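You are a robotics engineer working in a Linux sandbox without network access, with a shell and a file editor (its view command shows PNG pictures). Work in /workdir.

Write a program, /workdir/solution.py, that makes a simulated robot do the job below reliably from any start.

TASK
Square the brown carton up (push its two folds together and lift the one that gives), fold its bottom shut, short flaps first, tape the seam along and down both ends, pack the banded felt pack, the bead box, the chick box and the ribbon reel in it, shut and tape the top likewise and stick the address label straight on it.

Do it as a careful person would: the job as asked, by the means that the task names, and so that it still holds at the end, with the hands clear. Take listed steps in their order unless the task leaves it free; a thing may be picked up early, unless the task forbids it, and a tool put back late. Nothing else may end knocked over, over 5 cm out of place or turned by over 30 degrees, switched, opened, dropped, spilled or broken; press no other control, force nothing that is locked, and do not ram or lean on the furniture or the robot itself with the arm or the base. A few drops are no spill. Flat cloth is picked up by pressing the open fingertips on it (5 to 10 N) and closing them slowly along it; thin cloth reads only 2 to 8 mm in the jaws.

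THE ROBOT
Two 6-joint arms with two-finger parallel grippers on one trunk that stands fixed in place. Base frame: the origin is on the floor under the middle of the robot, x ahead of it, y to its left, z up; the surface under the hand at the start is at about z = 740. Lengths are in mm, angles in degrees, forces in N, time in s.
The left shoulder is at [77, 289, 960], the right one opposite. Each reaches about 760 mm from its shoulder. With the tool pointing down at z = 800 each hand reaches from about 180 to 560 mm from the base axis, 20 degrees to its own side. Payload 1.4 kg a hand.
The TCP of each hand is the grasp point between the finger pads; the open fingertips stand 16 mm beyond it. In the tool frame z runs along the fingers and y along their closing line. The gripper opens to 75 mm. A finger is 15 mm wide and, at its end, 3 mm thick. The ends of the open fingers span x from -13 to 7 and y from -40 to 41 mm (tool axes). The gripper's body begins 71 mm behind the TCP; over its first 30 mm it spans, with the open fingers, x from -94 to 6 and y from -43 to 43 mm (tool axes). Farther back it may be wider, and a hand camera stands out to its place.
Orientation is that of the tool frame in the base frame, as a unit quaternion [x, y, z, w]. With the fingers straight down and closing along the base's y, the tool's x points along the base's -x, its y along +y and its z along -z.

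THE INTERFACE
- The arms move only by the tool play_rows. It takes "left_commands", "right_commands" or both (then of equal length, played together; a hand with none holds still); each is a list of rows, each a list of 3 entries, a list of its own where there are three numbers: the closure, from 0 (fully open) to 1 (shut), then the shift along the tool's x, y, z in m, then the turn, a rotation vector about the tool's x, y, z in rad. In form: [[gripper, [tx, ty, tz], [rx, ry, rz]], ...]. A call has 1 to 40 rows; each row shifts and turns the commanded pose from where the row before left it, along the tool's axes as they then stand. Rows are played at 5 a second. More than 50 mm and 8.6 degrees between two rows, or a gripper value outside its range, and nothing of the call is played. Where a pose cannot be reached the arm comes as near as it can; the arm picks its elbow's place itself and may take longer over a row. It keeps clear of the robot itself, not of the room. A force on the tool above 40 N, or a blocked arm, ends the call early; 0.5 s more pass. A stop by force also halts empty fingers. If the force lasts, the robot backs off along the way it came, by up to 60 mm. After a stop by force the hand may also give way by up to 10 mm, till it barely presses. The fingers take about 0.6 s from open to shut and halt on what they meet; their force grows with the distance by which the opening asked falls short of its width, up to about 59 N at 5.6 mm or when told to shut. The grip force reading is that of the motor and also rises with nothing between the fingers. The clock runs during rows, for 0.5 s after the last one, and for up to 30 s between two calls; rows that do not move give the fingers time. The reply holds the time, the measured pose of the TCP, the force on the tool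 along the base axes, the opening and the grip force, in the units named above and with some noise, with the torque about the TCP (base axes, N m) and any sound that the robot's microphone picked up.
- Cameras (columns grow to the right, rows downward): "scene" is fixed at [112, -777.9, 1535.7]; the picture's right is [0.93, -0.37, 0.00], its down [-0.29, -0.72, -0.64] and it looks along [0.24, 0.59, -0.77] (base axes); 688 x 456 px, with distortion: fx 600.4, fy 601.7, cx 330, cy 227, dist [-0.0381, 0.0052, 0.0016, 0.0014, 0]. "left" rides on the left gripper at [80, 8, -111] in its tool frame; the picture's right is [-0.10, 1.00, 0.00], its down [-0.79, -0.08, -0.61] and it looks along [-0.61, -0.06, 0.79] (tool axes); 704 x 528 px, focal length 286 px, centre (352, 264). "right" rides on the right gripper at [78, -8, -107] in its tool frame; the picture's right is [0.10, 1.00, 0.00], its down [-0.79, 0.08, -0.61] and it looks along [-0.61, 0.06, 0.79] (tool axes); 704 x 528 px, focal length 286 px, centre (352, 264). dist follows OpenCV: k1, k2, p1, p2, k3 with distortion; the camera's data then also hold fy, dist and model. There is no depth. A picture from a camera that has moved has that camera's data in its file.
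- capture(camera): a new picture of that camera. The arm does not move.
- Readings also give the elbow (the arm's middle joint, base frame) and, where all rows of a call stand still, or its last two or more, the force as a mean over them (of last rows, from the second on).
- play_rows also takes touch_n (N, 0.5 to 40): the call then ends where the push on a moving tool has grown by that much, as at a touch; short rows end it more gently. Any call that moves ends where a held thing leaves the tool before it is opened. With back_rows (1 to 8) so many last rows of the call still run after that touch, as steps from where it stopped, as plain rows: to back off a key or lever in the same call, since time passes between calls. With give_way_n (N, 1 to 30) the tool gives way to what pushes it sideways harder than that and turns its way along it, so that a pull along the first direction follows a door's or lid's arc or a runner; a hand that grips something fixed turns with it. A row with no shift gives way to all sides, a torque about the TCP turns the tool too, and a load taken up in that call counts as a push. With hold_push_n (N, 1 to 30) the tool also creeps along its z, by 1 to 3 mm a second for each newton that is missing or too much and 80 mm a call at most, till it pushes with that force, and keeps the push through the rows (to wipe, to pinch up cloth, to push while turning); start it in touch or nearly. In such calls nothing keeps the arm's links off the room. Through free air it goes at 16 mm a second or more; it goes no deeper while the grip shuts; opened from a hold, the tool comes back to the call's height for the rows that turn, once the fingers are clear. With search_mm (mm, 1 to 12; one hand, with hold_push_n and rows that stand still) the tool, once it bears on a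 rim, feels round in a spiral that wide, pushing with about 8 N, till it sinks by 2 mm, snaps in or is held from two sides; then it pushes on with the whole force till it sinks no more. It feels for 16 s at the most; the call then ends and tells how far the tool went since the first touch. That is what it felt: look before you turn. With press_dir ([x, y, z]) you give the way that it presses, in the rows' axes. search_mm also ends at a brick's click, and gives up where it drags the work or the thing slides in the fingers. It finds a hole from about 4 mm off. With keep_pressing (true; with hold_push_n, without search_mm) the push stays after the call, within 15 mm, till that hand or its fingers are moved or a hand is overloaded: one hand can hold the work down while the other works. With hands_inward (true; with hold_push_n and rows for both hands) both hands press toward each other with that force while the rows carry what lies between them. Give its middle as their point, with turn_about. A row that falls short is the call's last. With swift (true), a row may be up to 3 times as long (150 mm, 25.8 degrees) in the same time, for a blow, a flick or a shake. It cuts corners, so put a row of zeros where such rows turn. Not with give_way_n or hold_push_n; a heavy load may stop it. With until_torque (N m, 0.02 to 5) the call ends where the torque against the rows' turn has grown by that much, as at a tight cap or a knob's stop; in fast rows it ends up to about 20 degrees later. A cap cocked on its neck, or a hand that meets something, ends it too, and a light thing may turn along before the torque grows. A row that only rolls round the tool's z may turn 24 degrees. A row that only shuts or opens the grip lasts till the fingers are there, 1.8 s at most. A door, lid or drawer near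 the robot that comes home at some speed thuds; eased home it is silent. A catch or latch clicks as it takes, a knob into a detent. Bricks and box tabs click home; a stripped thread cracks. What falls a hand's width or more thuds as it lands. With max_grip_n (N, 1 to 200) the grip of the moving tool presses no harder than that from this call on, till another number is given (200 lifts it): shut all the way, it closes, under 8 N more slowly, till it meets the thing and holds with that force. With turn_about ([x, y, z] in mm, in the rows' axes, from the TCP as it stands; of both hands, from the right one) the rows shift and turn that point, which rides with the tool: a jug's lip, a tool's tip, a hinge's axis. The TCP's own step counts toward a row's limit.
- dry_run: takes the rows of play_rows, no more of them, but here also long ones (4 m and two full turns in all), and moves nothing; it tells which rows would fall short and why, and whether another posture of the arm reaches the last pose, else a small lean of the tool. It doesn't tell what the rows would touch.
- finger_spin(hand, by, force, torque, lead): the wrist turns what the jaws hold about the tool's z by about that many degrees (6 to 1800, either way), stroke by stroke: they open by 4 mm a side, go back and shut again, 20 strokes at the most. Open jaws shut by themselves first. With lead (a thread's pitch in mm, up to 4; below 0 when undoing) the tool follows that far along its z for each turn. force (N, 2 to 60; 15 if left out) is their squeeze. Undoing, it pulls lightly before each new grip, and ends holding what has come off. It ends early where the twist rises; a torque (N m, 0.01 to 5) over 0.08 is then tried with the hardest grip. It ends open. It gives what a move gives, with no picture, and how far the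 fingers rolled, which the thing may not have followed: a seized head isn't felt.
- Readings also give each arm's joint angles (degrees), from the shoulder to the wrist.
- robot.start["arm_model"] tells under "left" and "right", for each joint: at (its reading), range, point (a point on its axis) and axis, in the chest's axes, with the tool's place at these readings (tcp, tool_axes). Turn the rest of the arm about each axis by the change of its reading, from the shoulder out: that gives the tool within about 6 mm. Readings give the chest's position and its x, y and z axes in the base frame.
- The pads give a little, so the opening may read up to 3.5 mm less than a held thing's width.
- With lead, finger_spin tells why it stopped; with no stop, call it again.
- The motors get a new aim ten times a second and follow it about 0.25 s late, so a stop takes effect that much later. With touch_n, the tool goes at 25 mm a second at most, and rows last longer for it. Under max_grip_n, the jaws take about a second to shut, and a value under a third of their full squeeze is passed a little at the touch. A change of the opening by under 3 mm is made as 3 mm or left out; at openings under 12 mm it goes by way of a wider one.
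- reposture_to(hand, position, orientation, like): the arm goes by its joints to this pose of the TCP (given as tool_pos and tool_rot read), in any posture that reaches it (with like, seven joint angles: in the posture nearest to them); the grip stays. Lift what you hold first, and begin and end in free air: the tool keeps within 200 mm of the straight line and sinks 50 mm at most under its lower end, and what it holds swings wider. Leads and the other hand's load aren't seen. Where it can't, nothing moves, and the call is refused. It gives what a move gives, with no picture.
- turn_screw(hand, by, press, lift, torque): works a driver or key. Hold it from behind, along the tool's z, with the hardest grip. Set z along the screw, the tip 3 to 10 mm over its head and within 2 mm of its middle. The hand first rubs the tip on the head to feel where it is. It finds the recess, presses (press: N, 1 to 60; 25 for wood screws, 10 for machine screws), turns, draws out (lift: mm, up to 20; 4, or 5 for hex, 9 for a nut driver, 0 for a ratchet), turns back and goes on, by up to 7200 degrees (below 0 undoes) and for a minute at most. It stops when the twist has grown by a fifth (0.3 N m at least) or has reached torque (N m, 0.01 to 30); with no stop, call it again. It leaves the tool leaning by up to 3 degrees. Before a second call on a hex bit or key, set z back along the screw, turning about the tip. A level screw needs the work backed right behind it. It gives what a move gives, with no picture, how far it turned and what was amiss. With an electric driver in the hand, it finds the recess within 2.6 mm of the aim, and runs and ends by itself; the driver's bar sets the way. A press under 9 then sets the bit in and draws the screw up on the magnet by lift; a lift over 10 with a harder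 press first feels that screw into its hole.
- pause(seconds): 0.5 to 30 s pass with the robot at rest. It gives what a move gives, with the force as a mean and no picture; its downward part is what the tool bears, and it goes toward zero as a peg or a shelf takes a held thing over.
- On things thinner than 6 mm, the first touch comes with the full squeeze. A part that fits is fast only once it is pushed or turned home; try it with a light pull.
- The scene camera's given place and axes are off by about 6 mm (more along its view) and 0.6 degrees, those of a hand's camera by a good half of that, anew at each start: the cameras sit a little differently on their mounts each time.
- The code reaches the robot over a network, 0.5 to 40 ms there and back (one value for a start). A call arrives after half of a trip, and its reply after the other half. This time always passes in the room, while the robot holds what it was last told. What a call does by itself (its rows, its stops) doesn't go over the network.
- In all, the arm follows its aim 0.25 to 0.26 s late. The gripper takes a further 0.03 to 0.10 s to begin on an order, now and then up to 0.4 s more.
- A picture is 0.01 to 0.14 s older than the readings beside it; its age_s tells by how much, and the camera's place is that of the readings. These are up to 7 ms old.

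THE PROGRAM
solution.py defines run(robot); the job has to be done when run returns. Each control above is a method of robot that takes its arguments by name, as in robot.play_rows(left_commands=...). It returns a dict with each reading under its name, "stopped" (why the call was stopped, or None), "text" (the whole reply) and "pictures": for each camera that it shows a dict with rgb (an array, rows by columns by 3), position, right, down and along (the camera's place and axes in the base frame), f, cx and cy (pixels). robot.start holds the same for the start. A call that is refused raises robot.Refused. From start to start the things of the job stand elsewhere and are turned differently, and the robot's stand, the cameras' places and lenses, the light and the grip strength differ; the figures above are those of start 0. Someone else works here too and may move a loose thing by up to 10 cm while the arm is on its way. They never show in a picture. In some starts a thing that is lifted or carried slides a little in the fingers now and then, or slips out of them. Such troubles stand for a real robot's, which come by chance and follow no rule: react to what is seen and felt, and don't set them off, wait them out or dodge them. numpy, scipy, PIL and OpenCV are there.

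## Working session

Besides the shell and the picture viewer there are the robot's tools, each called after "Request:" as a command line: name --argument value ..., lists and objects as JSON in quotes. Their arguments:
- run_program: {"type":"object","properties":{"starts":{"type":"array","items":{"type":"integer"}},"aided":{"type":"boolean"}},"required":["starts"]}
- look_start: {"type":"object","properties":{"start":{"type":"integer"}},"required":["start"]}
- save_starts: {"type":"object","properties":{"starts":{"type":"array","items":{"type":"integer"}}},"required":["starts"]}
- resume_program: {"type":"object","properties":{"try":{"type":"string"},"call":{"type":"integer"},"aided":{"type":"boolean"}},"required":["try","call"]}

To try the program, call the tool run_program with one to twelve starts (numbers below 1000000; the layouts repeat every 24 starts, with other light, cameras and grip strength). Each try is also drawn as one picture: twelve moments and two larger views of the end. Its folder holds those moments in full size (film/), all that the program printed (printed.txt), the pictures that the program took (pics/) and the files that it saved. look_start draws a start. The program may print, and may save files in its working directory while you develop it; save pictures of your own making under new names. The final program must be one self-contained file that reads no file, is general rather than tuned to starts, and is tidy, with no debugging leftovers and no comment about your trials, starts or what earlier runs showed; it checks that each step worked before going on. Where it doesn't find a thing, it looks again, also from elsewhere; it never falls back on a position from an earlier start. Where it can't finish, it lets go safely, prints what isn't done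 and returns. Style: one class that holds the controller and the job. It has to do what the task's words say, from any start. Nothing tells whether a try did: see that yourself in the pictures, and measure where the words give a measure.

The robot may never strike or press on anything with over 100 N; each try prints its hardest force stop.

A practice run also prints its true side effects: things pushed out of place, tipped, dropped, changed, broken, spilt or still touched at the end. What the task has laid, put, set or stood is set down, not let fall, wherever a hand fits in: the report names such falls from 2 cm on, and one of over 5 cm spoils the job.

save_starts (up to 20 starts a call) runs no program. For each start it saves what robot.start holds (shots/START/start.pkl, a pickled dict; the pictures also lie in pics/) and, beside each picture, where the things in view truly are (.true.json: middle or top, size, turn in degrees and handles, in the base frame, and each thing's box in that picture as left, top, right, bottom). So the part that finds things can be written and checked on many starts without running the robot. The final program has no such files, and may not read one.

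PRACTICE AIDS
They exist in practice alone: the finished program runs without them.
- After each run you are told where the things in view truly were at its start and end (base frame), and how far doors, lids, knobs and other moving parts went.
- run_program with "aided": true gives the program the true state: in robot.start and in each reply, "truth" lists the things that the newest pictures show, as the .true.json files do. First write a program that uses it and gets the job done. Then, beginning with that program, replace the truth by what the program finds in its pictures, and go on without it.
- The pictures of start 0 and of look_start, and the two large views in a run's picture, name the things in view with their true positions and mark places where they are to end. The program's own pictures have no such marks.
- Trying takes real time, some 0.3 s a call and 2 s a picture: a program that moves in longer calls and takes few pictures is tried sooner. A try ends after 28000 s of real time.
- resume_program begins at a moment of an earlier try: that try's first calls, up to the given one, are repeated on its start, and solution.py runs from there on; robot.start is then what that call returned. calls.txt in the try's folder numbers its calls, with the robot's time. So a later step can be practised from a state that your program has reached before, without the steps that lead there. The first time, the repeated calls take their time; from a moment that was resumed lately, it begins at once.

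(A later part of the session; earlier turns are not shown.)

```bash
cd /workdir; python3 tp.py 126 73 470 503; echo; python3 tp.py 126 91 468 480
```

```text
470 842 roller [-149 5 -10] tau-2 lean1 F [-1 -0 5] m37 L [9 -1 45] [-1 -0 -14] w21.8  
471 843 roller [-141 4 -11] tau-2 lean1 F [-1 -0 5] m37 L [9 -1 45] [-1 -0 -14] w21.8  
472 844 roller [-134 1 -4] tau-3 lean-0 F [-0 0 5] m38 L [9 -1 45] [-1 -0 -14] w21.8  
473 844 roller [-134 1 -4] tau-3 lean-0 F [-0 0 5] m38 L [9 -1 45] [-1 -0 -14] w21.8  
474 846 roller [-121 -1 -4] tau-3 lean-0 F [2 1 5] m36 L [10 -1 45] [-1 -0 -14] w21.8  
475 847 roller [-119 -1 -3] tau-3 lean-0 F [4 1 5] m34 L [10 -1 45] [-1 -0 -14] w21.8 rip 
476 848 roller [-118 0 -2] tau-3 lean-0 F [5 0 5] m33 L [10 -1 45] [-1 -0 -14] w21.8  
477 850 roller [-118 2 9] tau-3 lean0 F [5 1 6] m33 L [10 -1 45] [-1 -0 -14] w21.8 snap, rip 
478 851 roller [-119 0 27] tau-3 lean-0 F [5 2 7] m34 L [10 -1 45] [-1 -0 -14] w21.8 rip 
479 852 roller [-120 -1 43] tau-3 lean-0 F [4 2 7] m34 L [10 -1 45] [-1 -0 -14] w21.8 rip 
480 854 roller [-118 -3 53] tau-3 lean-1 F [1 2 6] m37 L [10 -1 45] [-1 -0 -14] w21.8  
481 855 roller [-115 1 58] tau-2 lean0 F [-0 1 5] m38 L [9 -1 45] [-1 -0 -14] w21.8  
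482 856 roller [-113 3 61] tau-2 lean0 F [-0 1 5] m39 L [10 -1 45] [-1 -0 -14] w21.8  
483 857 roller [-103 2 62] tau-2 lean0 F [-1 -0 5] m40 L [9 -1 45] [-1 -0 -14] w21.8  
484 858 roller [-102 -0 62] tau-3 lean-0 F [-0 -0 5] m41 L [10 -1 45] [-1 -0 -14] w21.8  
485 860 roller [-102 -1 61] tau-3 lean-0 F [-0 1 3] m41 L [9 -1 45] [-1 -0 -14] w21.8  
486 861 roller [-100 -1 61] tau-3 lean-0 F [0 1 -0] m43 L [9 -1 45] [-1 -0 -14] w21.8 rip 
487 863 roller [-96 0 60] tau-4 lean0 F [1 0 -4] m44 L [9 -1 45] [-1 -0 -14] w21.8  
488 864 roller [-87 0 60] tau-4 lean-0 F [1 0 -5] m45 L [10 -0 45] [-1 -0 -14] w21.8 rip 
489 867 roller [-86 -0 60] tau-4 lean-0 F [1 1 -5] m45 L [54 1 104] [2 -0 2] w21.8  
490 871 roller [-86 -0 59] tau-4 lean-0 F [1 1 -5] m45 L [374 -354 243] [0 1 0] w21.8  
491 873 roller [-50 -1 60] tau-11 lean-0 F [1 1 -4] m47 L [374 -354 243] [0 0 0] w21.8 rip, rip 
492 875 roller [-26 -0 60] tau-22 lean-0 F [2 2 -4] m37 L [374 -354 243] [0 0 0] w21.8 rip 
494 878 roller [2 -2 62] tau-32 lean-0 F [0 0 1] m32 L [372 -357 244] [-0 0 -0] w21.8  
495 879 roller [2 -2 63] tau-32 lean-0 F [-0 -1 -0] m32 L [372 -357 244] [0 0 0] w21.8  
496 880 roller [2 -2 63] tau-32 lean-0 F [1 0 4] m33 L [370 -361 246] [-0 0 -0] w21.8  
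497 880 roller [2 -2 63] tau-32 lean-0 F [1 1 4] m33 L [368 -364 247] [0 0 0] w21.8  
498 882 roller [7 27 85] tau-32 lean1 F [2 2 7] m34 L [368 -364 247] [0 0 0] w21.8  
499 882 roller [7 27 85] tau-32 lean1 F [2 2 7] m34 L [367 -366 248] [0 0 0] w21.8  
500 883 roller [9 31 80] tau-31 lean2 F [2 2 7] m34 L [367 -366 248] [0 0 0] w21.8  
501 891 roller [-421 186 34] tau-87 lean-89 F [1 0 3] m19 L [366 -366 248] [0 0 0] w21.8 snap 
502 894 roller [-423 187 -21] tau-88 lean-90 F [-1 -1 -0] m19 L [366 -366 248] [0 0 0] w21.8  
503 895 roller [-423 185 -21] tau-90 lean-90 F [-0 -1 -0] m19 L [366 -366 249] [-0 0 0] w47.8  

468 824 roller [-390 111 29] tau-66 lean-87 F [1 3 4] m21 L [404 -334 252] [-0 -1 -2] w21.8  
469 828 roller [-389 111 29] tau-66 lean-87 F [1 2 4] m21 L [1 1 133] [-1 -0 -1] w21.8  
470 828 roller [-389 111 29] tau-66 lean-87 F [1 2 4] m21 L [1 1 133] [-0 -0 -0] w21.8  
471 830 roller [-392 114 33] tau-67 lean-87 F [1 2 4] m21 L [-1 1 104] [-0 0 -1] w21.8  
472 832 roller [-392 114 33] tau-67 lean-87 F [1 2 4] m21 L [5 -1 73] [-0 -0 -6] w21.8  
473 834 roller [-392 114 33] tau-67 lean-87 F [1 2 4] m21 L [6 -0 59] [-1 -0 -11] w21.8  
474 836 roller [-392 114 33] tau-67 lean-87 F [1 2 4] m21 L [8 -1 46] [-1 0 -15] w21.8  
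475 843 roller [-165 -20 34] tau-6 lean-5 F [-1 -1 -3] m40 L [8 -1 46] [-1 0 -15] w21.8  
476 844 roller [-162 -21 34] tau-7 lean-5 F [-1 -1 -3] m40 L [8 -1 46] [-1 0 -15] w21.8  
477 846 roller [-163 -21 36] tau-7 lean-5 F [-0 -0 3] m38 L [4 -0 59] [-2 0 -3] w21.8  
478 848 roller [-163 -21 36] tau-7 lean-5 F [-0 -0 3] m38 L [18 -0 102] [1 -0 1] w21.8  
479 849 roller [-163 -21 36] tau-7 lean-5 F [-0 1 4] m38 L [18 -0 102] [1 -0 1] w21.8  
480 850 roller [-163 -21 36] tau-7 lean-5 F [-0 0 4] m38 L [16 -2 103] [1 -0 1] w21.8  
```

```bash
cd /workdir; grep -nE 'BOX|Trouble|step 1[4-8]' runs/126_start91/log.txt | tail -16 | cut -c1-150; sed -n '470,482p' runs/126_start91/calls.txt | cut -c1-200; ls runs/126_start91/pics | awk -F_ '$1>=460 && $1<490' | head -20; ls runs/126_start91/film; cat vw.py
```

```text
49:231 439.1 BOX [414 -119 864] az139  bbf:90 btf:2 fbf:90 lbf:90 rbf:90 rw:89
53:239 462.9 BOX [456 -121 853] az79 x[0.01 0.03 -1.00]z[-0.97 0.25 0.00] bbf:90 btf:1 fbf:90 lbf:90 rbf:90
58:250 489.4 BOX [412 -273 790] az169  bbf:90 btf:1 fbf:90 ltf:1 rw:89
98:392 681.3 == step 14 choose a place for the packed carton cpu 0
103:403 697.5 BOX [444 -109 790] az140  bbf:90 btf:1 fbf:90 ltf:1 rw:89
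106:419 726.5 BOX [445 -109 790] az140  bbf:90 btf:1 ltf:47 rbf:90 rtf:49 rw:89
107:419 726.5 == step 15 fold the top's short flaps cpu 6
110:434 768.4 BOX [444 -109 790] az139  bbf:90 btf:1 lbf:90 ltf:88 rtf:91 rw:89
111:434 768.4 == step 16 crease the top's short flaps cpu 2
114:457 811.1 BOX [443 -110 790] az139  bbf:90 btf:42 ftf:46 lbf:90 ltf:88 rtf:91 rw:89
115:457 811.1 == step 17 fold the top's long flaps cpu 3
121:Trouble while trying to tape the top: the tape gun ran off the seam.
123:488 866.0 BOX [426 -94 790] az133  bbf:90 btf:53 ftf:53 lbf:90 ltf:88 rtf:91 rw:89
138:560 997.4 BOX [426 -94 790] az134  bbf:90 btf:90 ftf:90 lbf:90 ltf:90 rtf:91 rw:89
139:560 997.4 == step 18 tape the top cpu 9
148:601 1090.1 BOX [424 -92 790] az134  bbf:90 btf:90 fbf:90 ftf:90 ltf:90 rtf:91 rw:89
470 828.1 s capture
471 829.8 s play_rows
472 832.1 s play_rows
473 834.0 s play_rows
474 835.7 s play_rows
475 842.7 s play_rows
476 843.6 s play_rows
477 846.5 s play_rows
478 848.0 s play_rows
479 848.8 s play_rows
480 849.5 s reposture_to
481 850.2 s reposture_to
482 857.4 s play_rows
463_left.json
463_left.png
464_right.json
464_right.png
466_right.json
466_right.png
467_left.json
467_left.png
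479_left.json
479_left.png
480_right.json
480_right.png
483_left.json
483_left.png
484_right.json
484_right.png
00_0s.png
01_37s.png
02_74s.png
03_118s.png
04_186s.png
05_282s.png
06_350s.png
07_483s.png
08_661s.png
09_861s.png
10_957s.png
11_1093s.png
"vw.py RUN START call call ... : sheet of views with the present models drawn"
import sys; sys.path.insert(0,'/workdir')
from per import *
d=glob.glob('/workdir/runs/%03d_start%s'%(int(sys.argv[1]),sys.argv[2]))[0]; I=[]
for c in sys.argv[3:]:
    c,*names=c.split(':'); c=int(c)
    D=pickle.load(open(d+'/v%03d.pkl'%c,'rb')); k=min(int(os.path.basename(f)[:-3]) for f in glob.glob(d+'/state/*.pk') if int(os.path.basename(f)[:-3])>=c+bool(names)*2 or f==max(glob.glob(d+'/state/*.pk'),key=lambda f:int(os.path.basename(f)[:-3])))
    g=Dev(None,None,at=1); g.__dict__.update(pickle.load(open(d+'/state/%d.pk'%k,'rb'))); v=View(D['hand'],D['q'],D['pic'],g.white[D['hand']])
    M={n.replace('_',' '):g.model(n.replace('_',' ')) for n in names}; im=draw(g,v,M,{n:(m['guess'],) for n,m in M.items()}); cv2.putText(im,str(c),(5,25),0,.8,(0,255,255),2); I.append(im)
sheet(I,min(len(I),3),scale=1 if len(I)<3 else .75)
```

```bash
cd /workdir; cat > /tmp/h.py <<'E'
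import sys; sys.path.insert(0,'/workdir')
from x3 import *
for k,c in((91,474),(91,509),(73,469)):
    g=Dev(None,None,at=(126,c,k)); g.expect(g.box,SHUT,g.bends[5:]); lane=g.new_lane(); C,B=lane['box']
    goal=g.gun_aim(C+B@vec(-152,0,-2),B@rolling(-3))
    way=g.route('right',goal,g.angles('left'),g.surroundings(),0)
    Q=blend(np.vstack([g.aim['right'],way]),np.linspace(0,len(way),4*len(way)+1)); print(k,c,len(way))
    cb=[b for n,b in g.blocks.items() if n.startswith('carton')]
    pt,held=g.gun_in_hand
    for q in Q:
        qq=q-(g.loaded('right',q,GUN_WEIGHT*Z,pt+held@GUN_MASS)-q)
        print('  ',f0(B.T@(g.pose('right',q,pt)[0]-C)),'carton %.0f'%g.clearance('right',q,cb),'arms %.0f'%g.arms_gap('right',q,g.angles('left')),'| sagged',f0(B.T@(g.pose('right',qq,pt)[0]-C)),'%.0f %.0f'%(g.clearance('right',qq,cb),g.arms_gap('right',qq,g.angles('left'))))
E
python3 /tmp/h.py
```

```text
91 474 6
   [-397 105 69] carton 195 arms 298 | sagged [-392 113 43] 195 302
   [-396 108 60] carton 195 arms 299 | sagged [-391 115 34] 195 302
   [-395 110 51] carton 195 arms 301 | sagged [-390 117 26] 195 302
   [-394 112 42] carton 195 arms 302 | sagged [-389 119 17] 195 302
   [-392 114 33] carton 195 arms 302 | sagged [-388 122 9] 195 302
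   [-375 84 53] carton 185 arms 294 | sagged [-369 92 27] 184 298
   [-353 61 66] carton 177 arms 288 | sagged [-347 68 40] 175 292
   [-330 43 73] carton 173 arms 280 | sagged [-324 50 47] 169 277
   [-310 31 74] carton 171 arms 261 | sagged [-302 39 48] 166 258
   [-278 22 72] carton 147 arms 240 | sagged [-270 30 47] 137 237
   [-248 17 67] carton 117 arms 214 | sagged [-241 25 44] 107 216
   [-223 14 60] carton 90 arms 193 | sagged [-215 23 38] 80 193
   [-202 15 51] carton 68 arms 177 | sagged [-193 24 30] 59 173
   [-186 17 46] carton 52 arms 164 | sagged [-177 26 26] 42 158
   [-178 19 40] carton 44 arms 158 | sagged [-167 29 21] 33 151
   [-177 18 35] carton 44 arms 158 | sagged [-163 29 16] 30 150
   [-181 15 32] carton 50 arms 165 | sagged [-165 27 13] 33 154
   [-177 11 25] carton 47 arms 164 | sagged [-158 25 5] 28 151
   [-175 5 21] carton 47 arms 165 | sagged [-154 20 -1] 26 150
   [-174 -5 20] carton 48 arms 151 | sagged [-152 12 -4] 24 140
   [-174 -17 24] carton 48 arms 131 | sagged [-149 1 -3] 24 118
   [-174 -17 24] carton 48 arms 131 | sagged [-149 1 -3] 24 118
   [-174 -17 24] carton 48 arms 131 | sagged [-149 1 -3] 24 118
   [-174 -17 24] carton 48 arms 131 | sagged [-149 1 -3] 24 118
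   [-174 -17 24] carton 48 arms 131 | sagged [-149 1 -3] 24 118
91 509 6
   [-431 -26 63] carton 207 arms 278 | sagged [-428 -17 34] 203 277
   [-430 -24 54] carton 206 arms 277 | sagged [-427 -15 26] 202 276
   [-429 -22 46] carton 205 arms 277 | sagged [-425 -13 18] 201 276
   [-428 -19 37] carton 203 arms 277 | sagged [-424 -10 9] 200 276
   [-427 -17 28] carton 202 arms 276 | sagged [-423 -7 1] 199 275
   [-397 -45 72] carton 193 arms 276 | sagged [-394 -37 43] 188 275
   [-361 -64 111] carton 183 arms 273 | sagged [-359 -57 81] 175 275
   [-322 -74 142] carton 173 arms 256 | sagged [-321 -67 112] 164 258
   [-283 -75 165] carton 165 arms 240 | sagged [-282 -70 135] 155 241
   [-244 -68 161] carton 152 arms 205 | sagged [-244 -62 133] 141 203
   [-214 -56 151] carton 133 arms 173 | sagged [-213 -49 126] 116 172
   [-194 -42 136] carton 109 arms 152 | sagged [-191 -35 113] 92 153
   [-183 -29 119] carton 90 arms 145 | sagged [-179 -20 98] 72 146
   [-176 -27 109] carton 76 arms 140 | sagged [-170 -18 89] 58 142
   [-170 -26 99] carton 65 arms 138 | sagged [-163 -16 80] 46 140
   [-166 -26 91] carton 56 arms 138 | sagged [-157 -15 71] 36 139
   [-165 -27 83] carton 49 arms 141 | sagged [-154 -14 63] 29 139
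   [-163 -21 60] carton 36 arms 149 | sagged [-148 -6 39] 18 137
   [-164 -18 41] carton 36 arms 155 | sagged [-146 -0 20] 18 140
   [-168 -18 30] carton 41 arms 158 | sagged [-147 2 5] 20 146
   [-172 -21 25] carton 47 arms 132 | sagged [-149 1 -3] 24 120
   [-172 -21 25] carton 47 arms 132 | sagged [-149 1 -3] 24 120
   [-172 -21 25] carton 47 arms 132 | sagged [-149 1 -3] 24 120
   [-172 -21 25] carton 47 arms 132 | sagged [-149 1 -3] 24 120
   [-172 -21 25] carton 47 arms 132 | sagged [-149 1 -3] 24 120
73 469 6
   [-425 190 67] carton 249 arms 316 | sagged [-419 196 41] 249 316
   [-423 191 58] carton 248 arms 315 | sagged [-417 197 33] 249 316
   [-421 192 49] carton 248 arms 315 | sagged [-415 199 25] 248 316
   [-419 193 41] carton 247 arms 315 | sagged [-413 200 16] 247 316
   [-417 194 32] carton 246 arms 315 | sagged [-411 201 8] 246 315
   [-402 150 51] carton 227 arms 307 | sagged [-395 157 26] 226 307
   [-381 112 65] carton 210 arms 300 | sagged [-374 118 39] 208 300
   [-357 78 75] carton 196 arms 293 | sagged [-350 85 48] 192 292
   [-333 50 80] carton 184 arms 277 | sagged [-325 57 53] 178 273
   [-296 39 77] carton 164 arms 253 | sagged [-288 46 52] 155 249
   [-262 32 71] carton 132 arms 227 | sagged [-254 41 48] 120 227
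   [-232 31 63] carton 100 arms 200 | sagged [-223 39 41] 89 202
   [-206 32 53] carton 73 arms 181 | sagged [-198 41 33] 63 179
   [-184 37 43] carton 49 arms 164 | sagged [-174 46 25] 39 158
   [-171 42 33] carton 37 arms 154 | sagged [-159 52 16] 25 148
   [-167 45 24] carton 34 arms 154 | sagged [-153 57 7] 19 147
   [-172 46 19] carton 40 arms 162 | sagged [-154 58 1] 22 152
   [-172 35 15] carton 41 arms 162 | sagged [-152 49 -4] 21 151
   [-173 20 14] carton 44 arms 164 | sagged [-151 36 -7] 22 151
   [-174 3 17] carton 47 arms 150 | sagged [-150 20 -7] 23 138
   [-174 -17 24] carton 48 arms 131 | sagged [-149 1 -3] 24 119
   [-174 -17 24] carton 48 arms 131 | sagged [-149 1 -3] 24 119
   [-174 -17 24] carton 48 arms 131 | sagged [-149 1 -3] 24 119
   [-174 -17 24] carton 48 arms 131 | sagged [-149 1 -3] 24 119
   [-174 -17 24] carton 48 arms 131 | sagged [-149 1 -3] 24 119
```

View /workdir/runs/126_start91/film/09_861s.png

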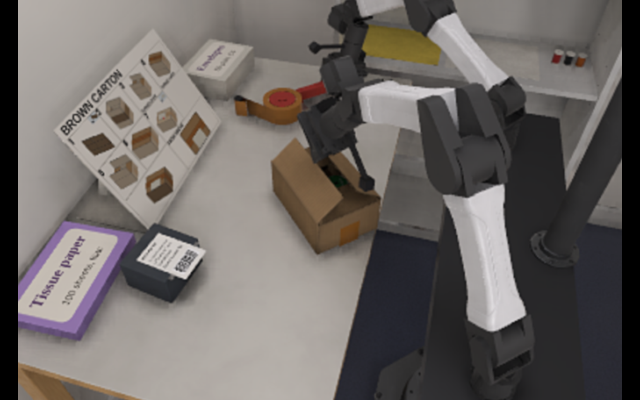

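```bash
cd /workdir; cat > /tmp/h.py <<'E'
import sys; sys.path.insert(0,'/workdir')
from x3 import *
for k,c in((91,474),(91,475),(91,477),(91,510),(73,470)):
    g=Dev(None,None,at=(126,c,k)); C,B=g.new_lane()['box']
    if c in(474,470): print({n:(f0(t['centre']),f0(t.get('size',[])),t.get('yaw')) for n,t in g.T.items() if 'carton' not in n and 'centre' in t}); print('back',f0(g.blocks['back'][0]-g.blocks['back'][2]))
    c_,r_=g.balls('right',g.angles('right'))
    print(k,c,f0(g.angles('right')),f0(g.aim['right']),'maxx %.0f'%(c_[:,0]+r_).max(),f0(c_[(c_[:,0]+r_).argmax()]),{n:int(g.clearance('right',g.angles('right'),[b])) for n,b in g.blocks.items() if not n.startswith('carton')},'arms %.0f'%g.arms_gap('right',g.angles('right'),g.angles('left')),g.reading['right_force'],g.reading['right_moment'])
    print('   true box',f0(g.true_box()[0]),'gun',f0(g.T['red tape gun']['centre']))
E
python3 /tmp/h.py
```

```text
{'banded felt pack': ('[465 -81 760]', '[111 53 26]', 139.0), 'bead box': ('[468 -80 787]', '[70 45 28]', 139.0), 'chick box': ('[415 -138 764]', '[85 40 35]', -40.0), 'ribbon reel': ('[424 -138 794]', '[54 54 24]', 127.0), 'address label': ('[669 175 815]', '[76 114 0]', -98.0), 'red tape gun': ('[535 -505 829]', '[307 125 58]', 43.0), 'spare yellow felt': ('[366 -837 770]', '[]', None), 'label feeder': ('[694 171 777]', '[120 118 75]', -98.0), 'envelope box': ('[868 -540 775]', '[200 150 70]', -94.0), 'ball of yarn': ('[405 -847 1149]', '[155 82 78]', 149.0)}
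back [797 -600 740]
91 474 [-37 58 54 64 80 98] [-36 56 54 64 77 97] maxx 687 [675 -441 840] {'table': 58, 'beam': 114, 'mast': 256, 'back': 110, 'feeder': 256, 'feeder label': 256} arms 302 [0.4, -0.6, -4.8] [-0.24, 0.12, 0.0]
   true box [444 -110 790] gun [535 -505 829]
91 475 [-2 21 106 -24 40 -22] [-2 22 107 -24 42 -24] maxx 668 [654 -243 940] {'table': 74, 'beam': 167, 'mast': 226, 'back': 129, 'feeder': 226, 'feeder label': 226} arms 134 [1.2, -0.4, 2.7] [0.29, 0.27, 0.01]
   true box [443 -110 790] gun [535 -505 829]
91 477 [-2 20 107 -24 41 -23] [-2 19 106 -28 40 -23] maxx 666 [652 -240 943] {'table': 76, 'beam': 168, 'mast': 225, 'back': 131, 'feeder': 225, 'feeder label': 225} arms 123 [-1.3, -0.5, -3.2] [0.06, 0.14, 0.01]
   true box [443 -110 790] gun [622 -215 899]
91 510 [-1 15 121 -26 51 -20] [-1 13 120 -31 49 -20] maxx 614 [600 -256 888] {'table': 30, 'beam': 171, 'mast': 200, 'back': 183, 'feeder': 200, 'feeder label': 200} arms 119 [1.9, -0.2, -4.4] [0.08, 0.08, -0.01]
   true box [426 -94 790] gun [562 -233 925]
{'banded felt pack': ('[440 -75 760]', '[111 53 26]', 140.0), 'bead box': ('[441 -73 787]', '[70 45 28]', 140.0), 'chick box': ('[389 -137 764]', '[85 40 35]', 140.0), 'ribbon reel': ('[394 -129 794]', '[54 54 24]', -124.0), 'address label': ('[588 155 815]', '[76 114 0]', -90.0), 'red tape gun': ('[566 -229 923]', '[307 125 58]', -56.0), 'spare yellow felt': ('[316 -887 770]', '[]', None), 'label feeder': ('[614 155 777]', '[120 118 75]', -90.0), 'envelope box': ('[818 -590 775]', '[200 150 70]', -94.0), 'tissue paper ream': ('[828 190 755]', '[250 170 30]', -87.0), 'leaflet': ('[827 -220 873]', '[420 193 265]', -90.0)}
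back [735 -600 740]
73 470 [-3 25 108 -13 40 -23] [-3 23 107 -17 39 -23] maxx 638 [624 -252 887] {'table': 30, 'beam': 172, 'mast': 224, 'back': 96, 'feeder': 224, 'feeder label': 224} arms 118 [2.5, -0.3, -3.7] [0.08, 0.14, -0.01]
   true box [415 -106 790] gun [566 -229 923]
```

```bash
cd /workdir; cat src/50_turn.py src/60_fold.py src/85_label.py; sed -n 1,45p runs/126_start82/log.txt | grep -vE 'fit carton 2 x1 0.[0-5]' | cut -c1-150 | sed -n 8,36p
```

```text
    # ------------------------------------------------------------------ turning the carton

    def flight(self, start, goal, roll, ends, size):
        """Poses (share of the way, centre, axes) in which the carton goes clear of the table, rolling about its x."""
        (centre, axes), (end_centre, end_axes) = start, goal
        swing = Rotation.from_matrix(end_axes @ (axes @ turn(X, roll)).T).as_rotvec()
        path = [(share, centre + (end_centre - centre) * share,
                 Rotation.from_rotvec(swing * share).as_matrix() @ axes @ turn(X, roll * share))
                for share in np.linspace(0, 1, 3 + int(abs(roll) / 18))]
        lifts = [TABLE + 20 - lowest_point(whole_carton(box, ends, size)) for _, *box in path]
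        return [(share, c + Z * lift, a) for lift, (share, c, a) in zip(lifts, path)]

    def plan_stand(self, hand, start, goal, ends, size, bend=28.0):
        """A way on which one hand takes the lying carton by its upper near flap and stands it up.

        The hand comes from above, so the jaws first bend the flap up; the carton follows as it is lifted.
        """
        centre, axes = start
        hinge = vec(0, CARD / 2 - size[1], -HALF_HEIGHT)
        tilted = axes @ turn(X, -bend)
        taken = centre + axes @ hinge - tilted @ hinge, tilted
        slant, side, along = combinations(range(-72, 73, 6), (1, -1), (-30, -15, 0, 15, 30))
        fingers = times(cos(slant), Z) + times(sin(slant), X)
        grip = frame(fingers, times(side, np.cross(Y, fingers)))
        point = hinge - (FLAP - 12) * Z + times(along, X)
        steps = ([(taken[0] + rise * Z, tilted, back, start) for rise, back in ((-18, 60), (-16, -12), (6, -12))]
                 + [(c, a, 0, (c, a)) for _, c, a in self.flight(taken, goal, bend - 90, ends, size)]
                 + [(goal[0] - 3 * Z, goal[1], 0, goal), (*goal, 50, goal)])
        knots = [dict(place=c + apply(a, point - back * fingers), axes=a @ grip, dislike=np.abs(along) / 60,
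                      blocks=self.surroundings("carton") + tube(box, hinge, ends, size)) for c, a, back, box in steps]
        return self.plan(hand, knots, 0 * Z, 64, PARKED, rigid=True)

    def take_flap(self, hand):
        self.hold(hand, "flap")
        if not 0.8 < self.jaws(hand, 0) < 8:
            raise Trouble("the fingers missed the flap")

    def stand_up(self, goal, ends, size):
        """Stand the lying carton up; its poses go with the size, which tells whether it lies lengthwise or crosswise."""
        twist = turn(Z, -90 * (size is CROSSWISE))
        ways = self.approach("carton", lambda: self.best_hand(
            lambda hand: self.plan_stand(hand, (self.box[0], self.box[1] @ twist), goal, ends, size)))
        (hand, way), = ways.items()
        last = len(way["q"]) - 1
        self.follow(ways, [1, 2])
        self.take_flap(hand)
        self.expect(upright(goal[0], goal[1] @ twist.T), OPEN, self.bends[1:5])
        self.follow(ways, range(3, last), mm=12, deg=4)
        self.let_go(hand, 30)
        self.follow(ways, [last], mm=12)
        self.locate("carton")

    def stand_bottom_up(self):
        """Stand the open carton where it is to be shut, or so far short of that as its lower end needs to pass the feeder."""
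        if self.cramped:
            first_way(self.veer, (-1, 1))
        short = min(self.gap(["feeder"], [patch((*self.work, WORK_AZIMUTH), -140, 140, 130)]), 0)
        place = self.work + LAG + short * heading(WORK_AZIMUTH - 90)[:2]
        self.stand_up(standing(place, WORK_AZIMUTH, HALF_HEIGHT + FLAP + 3), (FLAP, FLAP), OUTSIDE)

    def stand_top_up(self):
        self.stand_up(standing(PACKING[:2], PACKING[2] - 90, HALF_HEIGHT + 5), (FLAP, 2), CROSSWISE)

    def plan_squeeze(self, start, path, spot, squeeze):
        """Ways on which the fingertips hold the tall carton by its long walls while it goes through some poses.

        The poses are crosswise, each with the weight that a hand bears. The fingers hold only with their ends, so they
        have to point nearly straight at the walls.
        """
        steps = ([(*start, 0, gap, force) for gap, force in ((18, 0), (3, 0), (0, squeeze))] + [(*pose, 0, squeeze) for pose in path]
                 + [(*path[-1], gap, 0) for gap in (3, 28)])
        knots = {hand: [] for hand in SIDE}
        for centre, axes, weight, gap, force in steps:
            blocks = self.surroundings("carton") + [whole_carton((centre, axes), (FLAP, 40), CROSSWISE + 40 * Y)]
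            for hand in SIDE:
                out = -SIDE[hand] * axes[:, 0]
                knot = press_knot(centre + out * (CROSSWISE[0] + gap) + axes @ spot, out, force, blocks,
                                  ATTITUDES[ATTITUDES[:, :, 2] @ out < -cos(36)])
                knots[hand].append({**knot, "force": knot["force"] + weight * Z, "dislike": 8 * knot["dislike"]})
        return self.plan_both("squeeze the carton", {hand: dict(knots=knots[hand], point=TIP, opening=0, touching=True) for hand in SIDE})

    def lay_down(self):
        """Both hands lift the carton left of its middle, so that it turns by its own weight, and set it on its right end."""
        self.bring(self.work, WORK_AZIMUTH + 2)
        start = crosswise(self.box)

        def planner(azimuth):
            goal = lying(start[0][:2] + 40 * X[:2], azimuth, CROSSWISE)
            path = [(*pose, 0.5) for _, *pose in self.flight(start, goal, -90, (FLAP, 2), CROSSWISE)]
            return goal, self.plan_squeeze(start, path + [(goal[0] - 2 * Z, goal[1], 0)], vec(0, -55, -5), 8)

        goal, ways = first_way(planner, (80, 70, 90, 60))
        self.approach("carton", lambda: ways)
        self.expect((goal[0], goal[1] @ turn(Z, 90)), SHUT, OPEN)
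        self.follow(ways, range(1, len(ways["left"]["q"])), mm=8, deg=3.5)
        self.locate("carton")

    # ------------------------------------------------------------------ sliding the standing carton

    def plan_shift(self, hand, poses):
        """A way on which one hand takes the carton by a flap that stands up, and slides it; a function gives its poses."""
        folds = dict(zip(FLAPS, self.bends[1:5]))
        slant, side = combinations(range(-60, 61, 6), (1, -1))
        knots = []
        for share, back in [(0, 65), (0, 0), (0.33, 0), (0.67, 0), (1, 0), (1, 65)]:
            box, places, tools = poses(share), [], []
            for name in (name for name in FLAPS if folds[name] < 30):
                point, normal = on_flap(box, name, folds[name], FLAP - 14, off=0)
                fingers = times(cos(slant), unit(crease(box, name)[0] - point)) + times(sin(slant), np.cross(Z, crease(box, name)[1]))
                places.append(point - back * fingers)
                tools.append(frame(fingers, times(side, np.cross(normal, fingers))))
            knots.append(dict(place=np.vstack(places), axes=np.vstack(tools), dislike=np.tile(np.abs(slant) / 40, len(tools)),
                              blocks=self.surroundings("carton") + open_carton(box, folds)))
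        return self.plan(hand, knots, 0 * Z, 40, PARKED, rigid=True)

    def shift(self, place, swing):
        """Slide the carton to a place and turn it: by a flap if one stands up, else by its walls or on its top."""
        centre, axes = self.box

        def poses(share, height=0.0):
            return centre + share * vec(*place - centre[:2], 0) + height * Z, turn(Z, share * swing) @ axes

        if min(self.bends[1:5]) < 30:
            ways = self.approach("carton", lambda: self.best_hand(lambda hand: self.plan_shift(hand, poses)))
            hand, = ways
            self.settle(hand, ways[hand]["q"][1])
            self.take_flap(hand)
            self.follow(ways, [2, 3, 4], mm=10)
            self.let_go(hand, 40)
            self.follow(ways, [5], mm=15)
        elif min(self.bends[5:]) < 30:
            path = [(*crosswise(poses(share)), 0) for share in (0.33, 0.67, 1)]
            ways = first_way(lambda along: self.plan_squeeze(crosswise(self.box), path, vec(0, along, -10), 5), (-30, 0, -60, 30))
            self.follow(self.approach("carton", lambda: ways), range(1, 8))
        else:
            self.follow(self.approach("carton", lambda: self.plan_drag(
                lambda share: poses(share, HALF_HEIGHT + CARD / 2), TOP_ARMS, 11, 75)), range(1, 8))
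        self.expect(poses(1), self.bends[1:5], self.bends[5:], self.bends[0])
        self.locate("carton")

    def prod(self, spot, out, poses):
        """Push the carton with one hand at a spot of its outside, so that it goes through the poses that a function gives."""
        knots = []
        for share, gap, rise in ((0, 40, 150), (0, 25, 0), (0, 4, 0), (0.5, 0, 0), (1, 0, 0), (1, 25, 0), (1, 40, 150)):
            centre, axes = poses(share)
            blocks = self.surroundings("carton") + placed(panels(0, self.bends[1:5], self.bends[5:]), centre, axes)
            knots.append(press_knot(centre + axes @ (spot + gap * out) + rise * Z, axes @ out, 1.5 * (gap == 0), blocks))
        self.follow(self.approach("carton", lambda: self.best_hand(
            lambda hand: self.plan(hand, knots, TIP, 0, PARKED, touching=True))), range(1, 7), mm=12)
        self.expect(poses(1), self.bends[1:5], self.bends[5:], self.bends[0])
        self.locate("carton")

    def nudge(self, place):
        """Push the standing carton toward a place by the middle of the wall that faces away from it."""
        centre, axes = self.box
        way = axes.T @ vec(*place - centre[:2], 0)
        out = min((X, -X, Y, -Y), key=lambda out: out @ way)
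        self.prod(out * OUTSIDE, out, lambda share: (centre + share * axes @ out * (out @ way), axes))

    def veer(self, end):
        """Push the lying carton low down by a flap at its near or far end, so that the near end turns to the left."""
        centre, axes = self.box
        arm = 190 * end * axes[:, 2]
        self.prod(vec(-end * OUTSIDE[0], 52, 95 * end), -end * X,
                  lambda share: (centre - arm + turn(Z, -15 * share) @ arm, turn(Z, -15 * share) @ axes))

    def bring(self, place, azimuth):
        """Bring the carton toward a place unless it is near enough; where the hands found no way it has to be nearer."""
        for _ in range(4):
            centre, axes = self.box
            distance, swing = np.linalg.norm(place - centre[:2]), (azimuth - arctan(axes[1, 0], axes[0, 0]) + 90) % 180 - 90
            if max(distance / 28, abs(swing) / 10) > (0.4 if self.cramped else 1):
                with suppress(NoWay):
                    first_way(lambda share: self.shift(centre[:2] + share * (place - centre[:2]), share * swing) if share
                              else self.nudge(place), (1, 0.5, 0) if distance > 28 else (1, 0.5))

    # ------------------------------------------------------------------ folding the flaps

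    def approach_flaps(self, what, knots, opening, touching=True):
        """Bring both hands to the start of ways whose knots a function gives for each of them."""
        self.bring(self.work, WORK_AZIMUTH)
        return self.approach("carton", lambda: self.plan_both(what, {
            hand: dict(knots=knots(hand), point=TIP, opening=opening, touching=touching) for hand in SIDE}))

    def see_flaps(self, upper):
        self.expect(self.box, upper, self.bends[5:], self.bends[0])
        return self.locate("carton")

    def fold_short(self):
        """Both hands hook the short flaps and draw them in against each other, so that the carton stays put.

        A skew carton is pushed near its sharp corners, which squares it as the flaps go in.
        """
        steps = ((-12, 0, 45), (-12, 0, 0), (0, 1, 0), (12, 2, 0), (28, 4, 0), (45, 4.5, 0), (62, 4.5, 0),
                 (80, 4.5, 0), (94, 4.5, 0), (70, 1, 0), (42, 0, 0), (38, 0, 30))

        def knots(hand):
            blocks = self.surroundings("carton") + open_carton(self.box, {"far": -3, "near": -3})
            return [hook_knot(self.box, hand, deg, 55, force, blocks, 30, 0.9 * self.bends[0], rise) for deg, force, rise in steps]

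        ways = self.approach_flaps("fold the short flaps", knots, 30)
        self.track(ways, range(1, 9), gain=0.5, most=9)
        self.call("pause", seconds=2)
        self.follow(ways, range(9, len(steps)), mm=15)
        self.see_flaps((48, 48, 0, 0))

    def crease_short(self):
        """Each hand pinches a short flap far down toward its wall, so that it stays level when it springs back."""
        wide, narrow = 66, 26
        steps = ((-52, 0), (-25, 0.5), (0, 3), (14, 4.5), (26, 4.5), (40, 4.5))

        def knots(hand):
            blocks = self.surroundings("carton") + open_carton(self.box, {"far": 0, "near": 0})[2:]
            return [pinch_knot(self.box, hand, (narrow - CARD) / 2, *step, blocks) for step in steps]

        ways = self.approach_flaps("crease the short flaps", knots, wide, touching=False)
        trim = self.track(ways, range(1, 5))
        trim = self.track(ways, [5, 5], trim, opening=narrow)
        short = max(self.pose(hand, point=TIP)[0][2] - self.pose(hand, way["q"][5], TIP)[0][2] for hand, way in ways.items())
        self.call("pause", seconds=22)
        self.track(ways, [4], trim, opening=wide)
        self.follow(ways, [2, 1, 0], mm=15)
        if short > 15:
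            raise Trouble("a short flap didn't go down")
        self.see_flaps((90, 90, 0, 0))

    def fold_long(self):
        """Both hands push the long flaps down, in step lest the carton slide, and hold them till they have taken a set.

        A flap that has been folded is too weak to push against: then the other is folded alone, with a hand at the wall.
        """
        steps = ((-22, 57), (-6, 57), (5, 57), (13, 57), (21, 57), (30, 56), (40, 55), (50, 55), (62, 54), (75, 53), (88, 50))
        rests = dict(zip(SIDE, self.bends[3:5] * (self.bends[3:5] > 12)))
        down = [(deg, radius, np.clip((deg - min(rests.values())) / 19, 0, 1) * FLAP_TORQUE / radius) for deg, radius in steps]

        def knots(hand):
            name, others = {"left": "far", "right": "near"}[hand], self.surroundings("carton")
            if rests[hand] > rests[OTHER[hand]]:
                blocks = others + open_carton(self.box, {name: 0})
                pushes = [(20, 0), (3, 0), *[(0, force * cos(deg)) for deg, _, force in down[2:]], (5, 0), (15, 0), (25, 0)]
                return [press_knot(*on_flap(self.box, name, 0, -9, off=CARD / 2 + gap), force, blocks) for gap, force in pushes]
            return [fold_knot(self.box, name, deg, radius, force, 0.6 if any(rests.values()) else 0.25,
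                              others + open_carton(self.box, dict(zip(FLAPS, (90, 90, max(deg, 0), max(deg, 0))))))
                    for deg, radius, force in down + [(62, 57, 0), (35, 61, 0), (10, 70, 0)]]

        ways = self.approach_flaps("fold the long flaps", knots, 0)
        self.track(ways, range(8, 11), self.track(ways, range(1, 8), within=4.5))
        self.call("pause", seconds=15)
        self.follow(ways, range(11, 14), mm=15)
        self.see_flaps((90, 90, 47, 47))

    # ------------------------------------------------------------------ the label

    def label_goal(self):
        """The label's middle on the carton and its axes; the end by which it is held lies to the left."""
        centre, axes = self.box
        return centre + axes @ LABEL_SPOT, axes @ turn(Z, -90)

    def lay_knots(self, grips, pitch):
        """Knots at which the drooping label's free end comes down on its place and the rest follows."""
        length, blocks = 2 * LABEL[1] - PINCH, self.surroundings("carton") + [whole_carton(self.box, (2, 2))]
        steps = [(1, 45), (1, 6), (0.75, 0), (0.5, 0), (0.25, 0), (0, 0)]
        slopes = [7 + share * (pitch + DROOP - 7) for share, _ in steps]
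        places = [times(LABEL[1] - length * cos(slope), Y) + times(length * sin(slope) + height, Z) for slope, (_, height) in zip(slopes, steps)]
        places += [places[-1] + step for step in (vec(0, -25, 6), vec(0, -60, 45))]
        return [{**label_knot(self.label_goal(), grips, pitch, place, blocks), "dislike": (pitch - 28) / 5} for place in places]

    def take_label(self):
        """The left hand pinches the end of the label that stands out of the feeder, and draws it off."""
        swivel, side, pitch, later = combinations(range(-40, 41, 10), (1, -1), (20, 25, 30, 35), (30, 38))
        grips, depth = turn(Z, swivel) @ frame(Y, times(side, X)), PINCH + 3 * min(self.attempt, 3)

        def planner():
            origin, axes = on_table(self.places["feeder"])
            knots = [label_knot((origin + axes @ LABEL_PLACE, axes), grips, pitch, (depth - LABEL[1]) * Y + times(height + 12 * sin(pitch), Z)
                                + apply(turn(X, -pitch), -back * Y), self.surroundings("feeder label"))
                     for back, height in ((70, 10), (25, 0), (0, 0), (30, 12), (85, 55))]
            knots[0]["dislike"] = np.abs(swivel) / 10 + (pitch - 20) / 2 + 30 * (pitch > 30)
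            return {"left": self.plan("left", knots + self.lay_knots(grips, later), TIP, 0, PARKED, rigid=True, touching=True)}

        ways = self.approach("feeder", lambda: {hand: way and {**way, "opening": STROKE} for hand, way in planner().items()})
        self.follow(ways, [1], opening=50)
        self.settle("left", ways["left"]["q"][2])
        self.jaws("left", 0)
        self.hold("left", "label", grips[ways["left"]["index"]][None], LABEL_BALLS)
        self.follow(ways, [3, 4])

    def plan_dabs(self, spots, opening, beside):
        """A way on which the right hand's two fingertips press the label on at these spots along it, one by one."""
        (centre, axes), blocks = self.label_goal(), self.surroundings("carton") + [whole_carton(self.box, (2, 2))]
        lean, side = combinations(range(-30, 31, 5), (1, -1))
        tool = axes @ turn(X, lean) @ frame(-Z, times(side, Y))
        steps = [(spots[0], 45, 0)] + [(along, *step) for along in spots for step in ((7, 0), (0, 6), (7, 0))] + [(spots[-1], 45, 0)]
        knots = [dict(place=centre + along * axes[:, 1] + times(height + 7.5 * np.abs(sin(lean)), Z), axes=tool, force=-force * Z,
                      blocks=blocks, dislike=np.abs(lean) / 100) for along, height, force in steps]
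        return self.plan("right", knots, TIP, opening, beside, rigid=True, touching=True)

    def dab(self, spots, opening, lift=True):
        way = self.plan_dabs(spots, opening, self.angles("left"))
        if way is None:
            raise NoWay("the right hand finds no way to press the label on")
        self.arrive({"right": way})
        self.follow({"right": way}, range(1, len(way["q"]) - (0 if lift else 2)))
        return way

    def stick_label(self):
        """Lay the label on the carton; the right hand holds it down while the left one lets go, and presses it all over."""
        (_, grip), pitch = self.held["left"], vec(30, 38)
        ways = self.approach("carton", lambda: {"left": self.plan(
            "left", self.lay_knots(grip, pitch), TIP, 0, PARKED, rigid=True, touching=True)})
        self.settle("left", ways["left"]["q"][1])
        self.follow(ways, range(2, 6), mm=5)
        self.lose("left")
        way = self.dab((50, 38, 26, 14), 22, lift=False)
        self.let_go("left", 14)
        self.follow(ways, [6, 7], mm=5)
        self.follow({"right": way}, [-2, -1])
        self.park("left")
        self.dab((2, -10, -22, -34, -44, -52), 22)
        self.dab(np.linspace(-51, 51, 9), 58)

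    def see_label(self):
        """The label's middle and turn on the carton's top, or None if it doesn't show there."""
        white = np.nanmax(np.nan_to_num(self.on_top(self.locate("carton")), nan=0.19), 0) < 0.2
        contours = cv2.findContours(np.uint8(white), cv2.RETR_EXTERNAL, cv2.CHAIN_APPROX_NONE)[0]
        contour = max(contours, key=cv2.contourArea, default=None)
        if contour is None or cv2.contourArea(contour) < LABEL[0] * LABEL[1] / 2:
            return None
        (across, along), _, angle = cv2.minAreaRect(contour)
        return vec(2 * along - 104, 2 * across - 74, (angle + 45) % 90 - 45)

    def label(self):
        if self.held["left"] or not self.attempt or self.see_label() is None:
            if not self.held["left"]:
                self.take_label()
            self.stick_label()
        else:
            self.dab(np.linspace(51, -51, 9), 40)
        place = self.see_label()
        if place is None:
            raise Trouble("the label doesn't show on the carton")
        if abs(place[2]) > 8:
            print(f"The label sits {abs(place[2]):.0f} degrees askew.")
 64 102.7    fit chick box 1 x1 0.89 [392 -81 69] d [0 -1 0]
 64 102.7 stays chick box True [0.4 -0.4 1.1]
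 75 124.2    fit ribbon reel 1 x1 0.87 [363 39 4] d [0 -0 -0]
 81 129.0    fit ribbon reel 1 x1 0.68 [364 36 4] d [1 -3 0]
 81 129.0 stays ribbon reel True [0.3 1.0 0.5]
 92 150.6    fit carton 2 x1 0.98 [373 -269 -97] d [-0 -1 -0]
 97 161.5    fit carton 2 x1 0.99 [361 -250 -92] d [11 -10 -2]
100 165.9    fit carton 2 x1 0.99 [360 -251 -92] d [-1 -1 -0]
105 175.9    fit carton 2 x1 0.99 [359 -249 -91] d [9 -9 -1]
108 180.2    fit carton 2 x1 0.99 [358 -250 -91] d [-1 -1 -0]
113 190.0    fit carton 2 x1 0.99 [358 -248 -91] d [8 -8 -1]
116 192.7    fit carton 2 x1 0.99 [357 -248 -91] d [-1 -0 -0]
135 247.5    fit carton 2 x1 0.90 [348 -316 0 2 -1 -0 0 1 -1 -0 0 -3] d [-7 -3 0]
135 247.5    fit carton 2 x11 0.90 [348 -316 0 2 -1 -0 0 1 -1 -0 0 -3] d [-7 -3 0]
135 247.5 BOX [344 -324 819] az88 x[-0.04 -1.00 -0.00]z[1.00 -0.04 0.00] rw:93
          skew 88
135 247.5 == step 2 square the carton up cpu 21
Trouble while trying to stand it bottom up: the hands find no way to the carton.
143 254.1    fit carton 2 x1 0.87 [348 -317 -0 2 -0 -1 0 1 -1 0 0 -4] d [0 -1 -0]
143 254.1    fit carton 2 x11 0.87 [348 -317 -0 2 -0 -1 0 1 -1 0 0 -4] d [0 -1 -0]
143 254.1 BOX [344 -324 819] az88 x[-0.04 -1.00 -0.00]z[1.00 -0.04 0.00] rw:93
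          skew 88
146 265.1    fit carton 1 x1 0.91 [347 -317 -0 3 0 -1 0 0 -1 0 -0 -4] d [-1 0 -0]
151 280.0    fit carton 2 x1 0.93 [350 -272 -4 2 1 -3 -0 1 1 -2 -0 -3] d [-7 -4 -4]
151 280.0    fit carton 2 x1 0.84 [351 -265 -18 -5 -4 -0 0 1 -4 7 -0 -3] d [3 52 -18]
151 280.0    fit carton 2 x11 0.93 [349 -272 -19 2 1 -3 0 1 1 -3 -0 -3] d [1 45 -19]
151 280.0 BOX [346 -279 819] az69 x[-0.36 -0.93 -0.00]z[0.93 -0.36 0.00] rbf:1 rw:91
          skew 87
154 289.8    fit carton 1 x1 0.96 [349 -273 -1 0 1 -3 0 2 1 -2 0 -2] d [0 -1 -1]
```

```bash
cd /workdir; python3 - <<'E'
from ed import *
sub(70,'''        if not self.play({"right": [self.gun_aim(centre + axes @ place, axes @ rolling(tilt), axes @ force)]}, mm=mm):
            raise Trouble("the tape gun was stopped")
        lane["heard"] += re.findall("rip|snap", str(self.reading["heard"]))
''','''        aim, holding = [self.gun_aim(centre + axes @ place, axes @ rolling(tilt), axes @ force)], [self.aim["left"]]
        if not (self.play({"right": aim}, mm=mm) or self.play({"right": aim, "left": holding}, mm=mm)):
            raise Trouble("the tape gun was stopped")
        lane["heard"] += re.findall("rip|snap", str(self.reading["heard"]))
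''')
sub('/workdir/x3.py',"""    for hand,t,d,dist in(('right',c+x*113""","""    for i,(hand,t,d,dist) in enumerate((('right',c+x*113""","""-Z-.1*Y,230)):""","""-Z-.1*Y,230))):""","look(g,hand,t,dist,None,d)","look(g,hand,t,dist,name+str(i),d)")
E
cat > drv_all.py <<'E'
import sys; sys.path.insert(0,'/workdir')
from x3 import *
@guarded
def run(robot):
    g=Dev(robot,None,at=1) if robot else Blind(1); go(g,0,21); inspect(g); go(g,21)
E
cp drv_all.py solution.py; cat fk.sh; time ./fk.sh 2>&1 | tail -4
```

```text
#!/bin/bash
cd /tmp && python3 -c "
import runpy; runpy.run_path('/workdir/solution.py')['run'](None)" 2>&1 | tail -n ${1:-25}
477 723.6 == step 19 put the tape gun back cpu 1
504 796.9 label seen [-1.0 -27.0 0.0]
504 796.9 == step 20 stick the label on cpu 2
513 820.9 == step 21 take the hands away cpu 0
real	0m51.719s
user	0m47.832s
sys	0m7.258s
```

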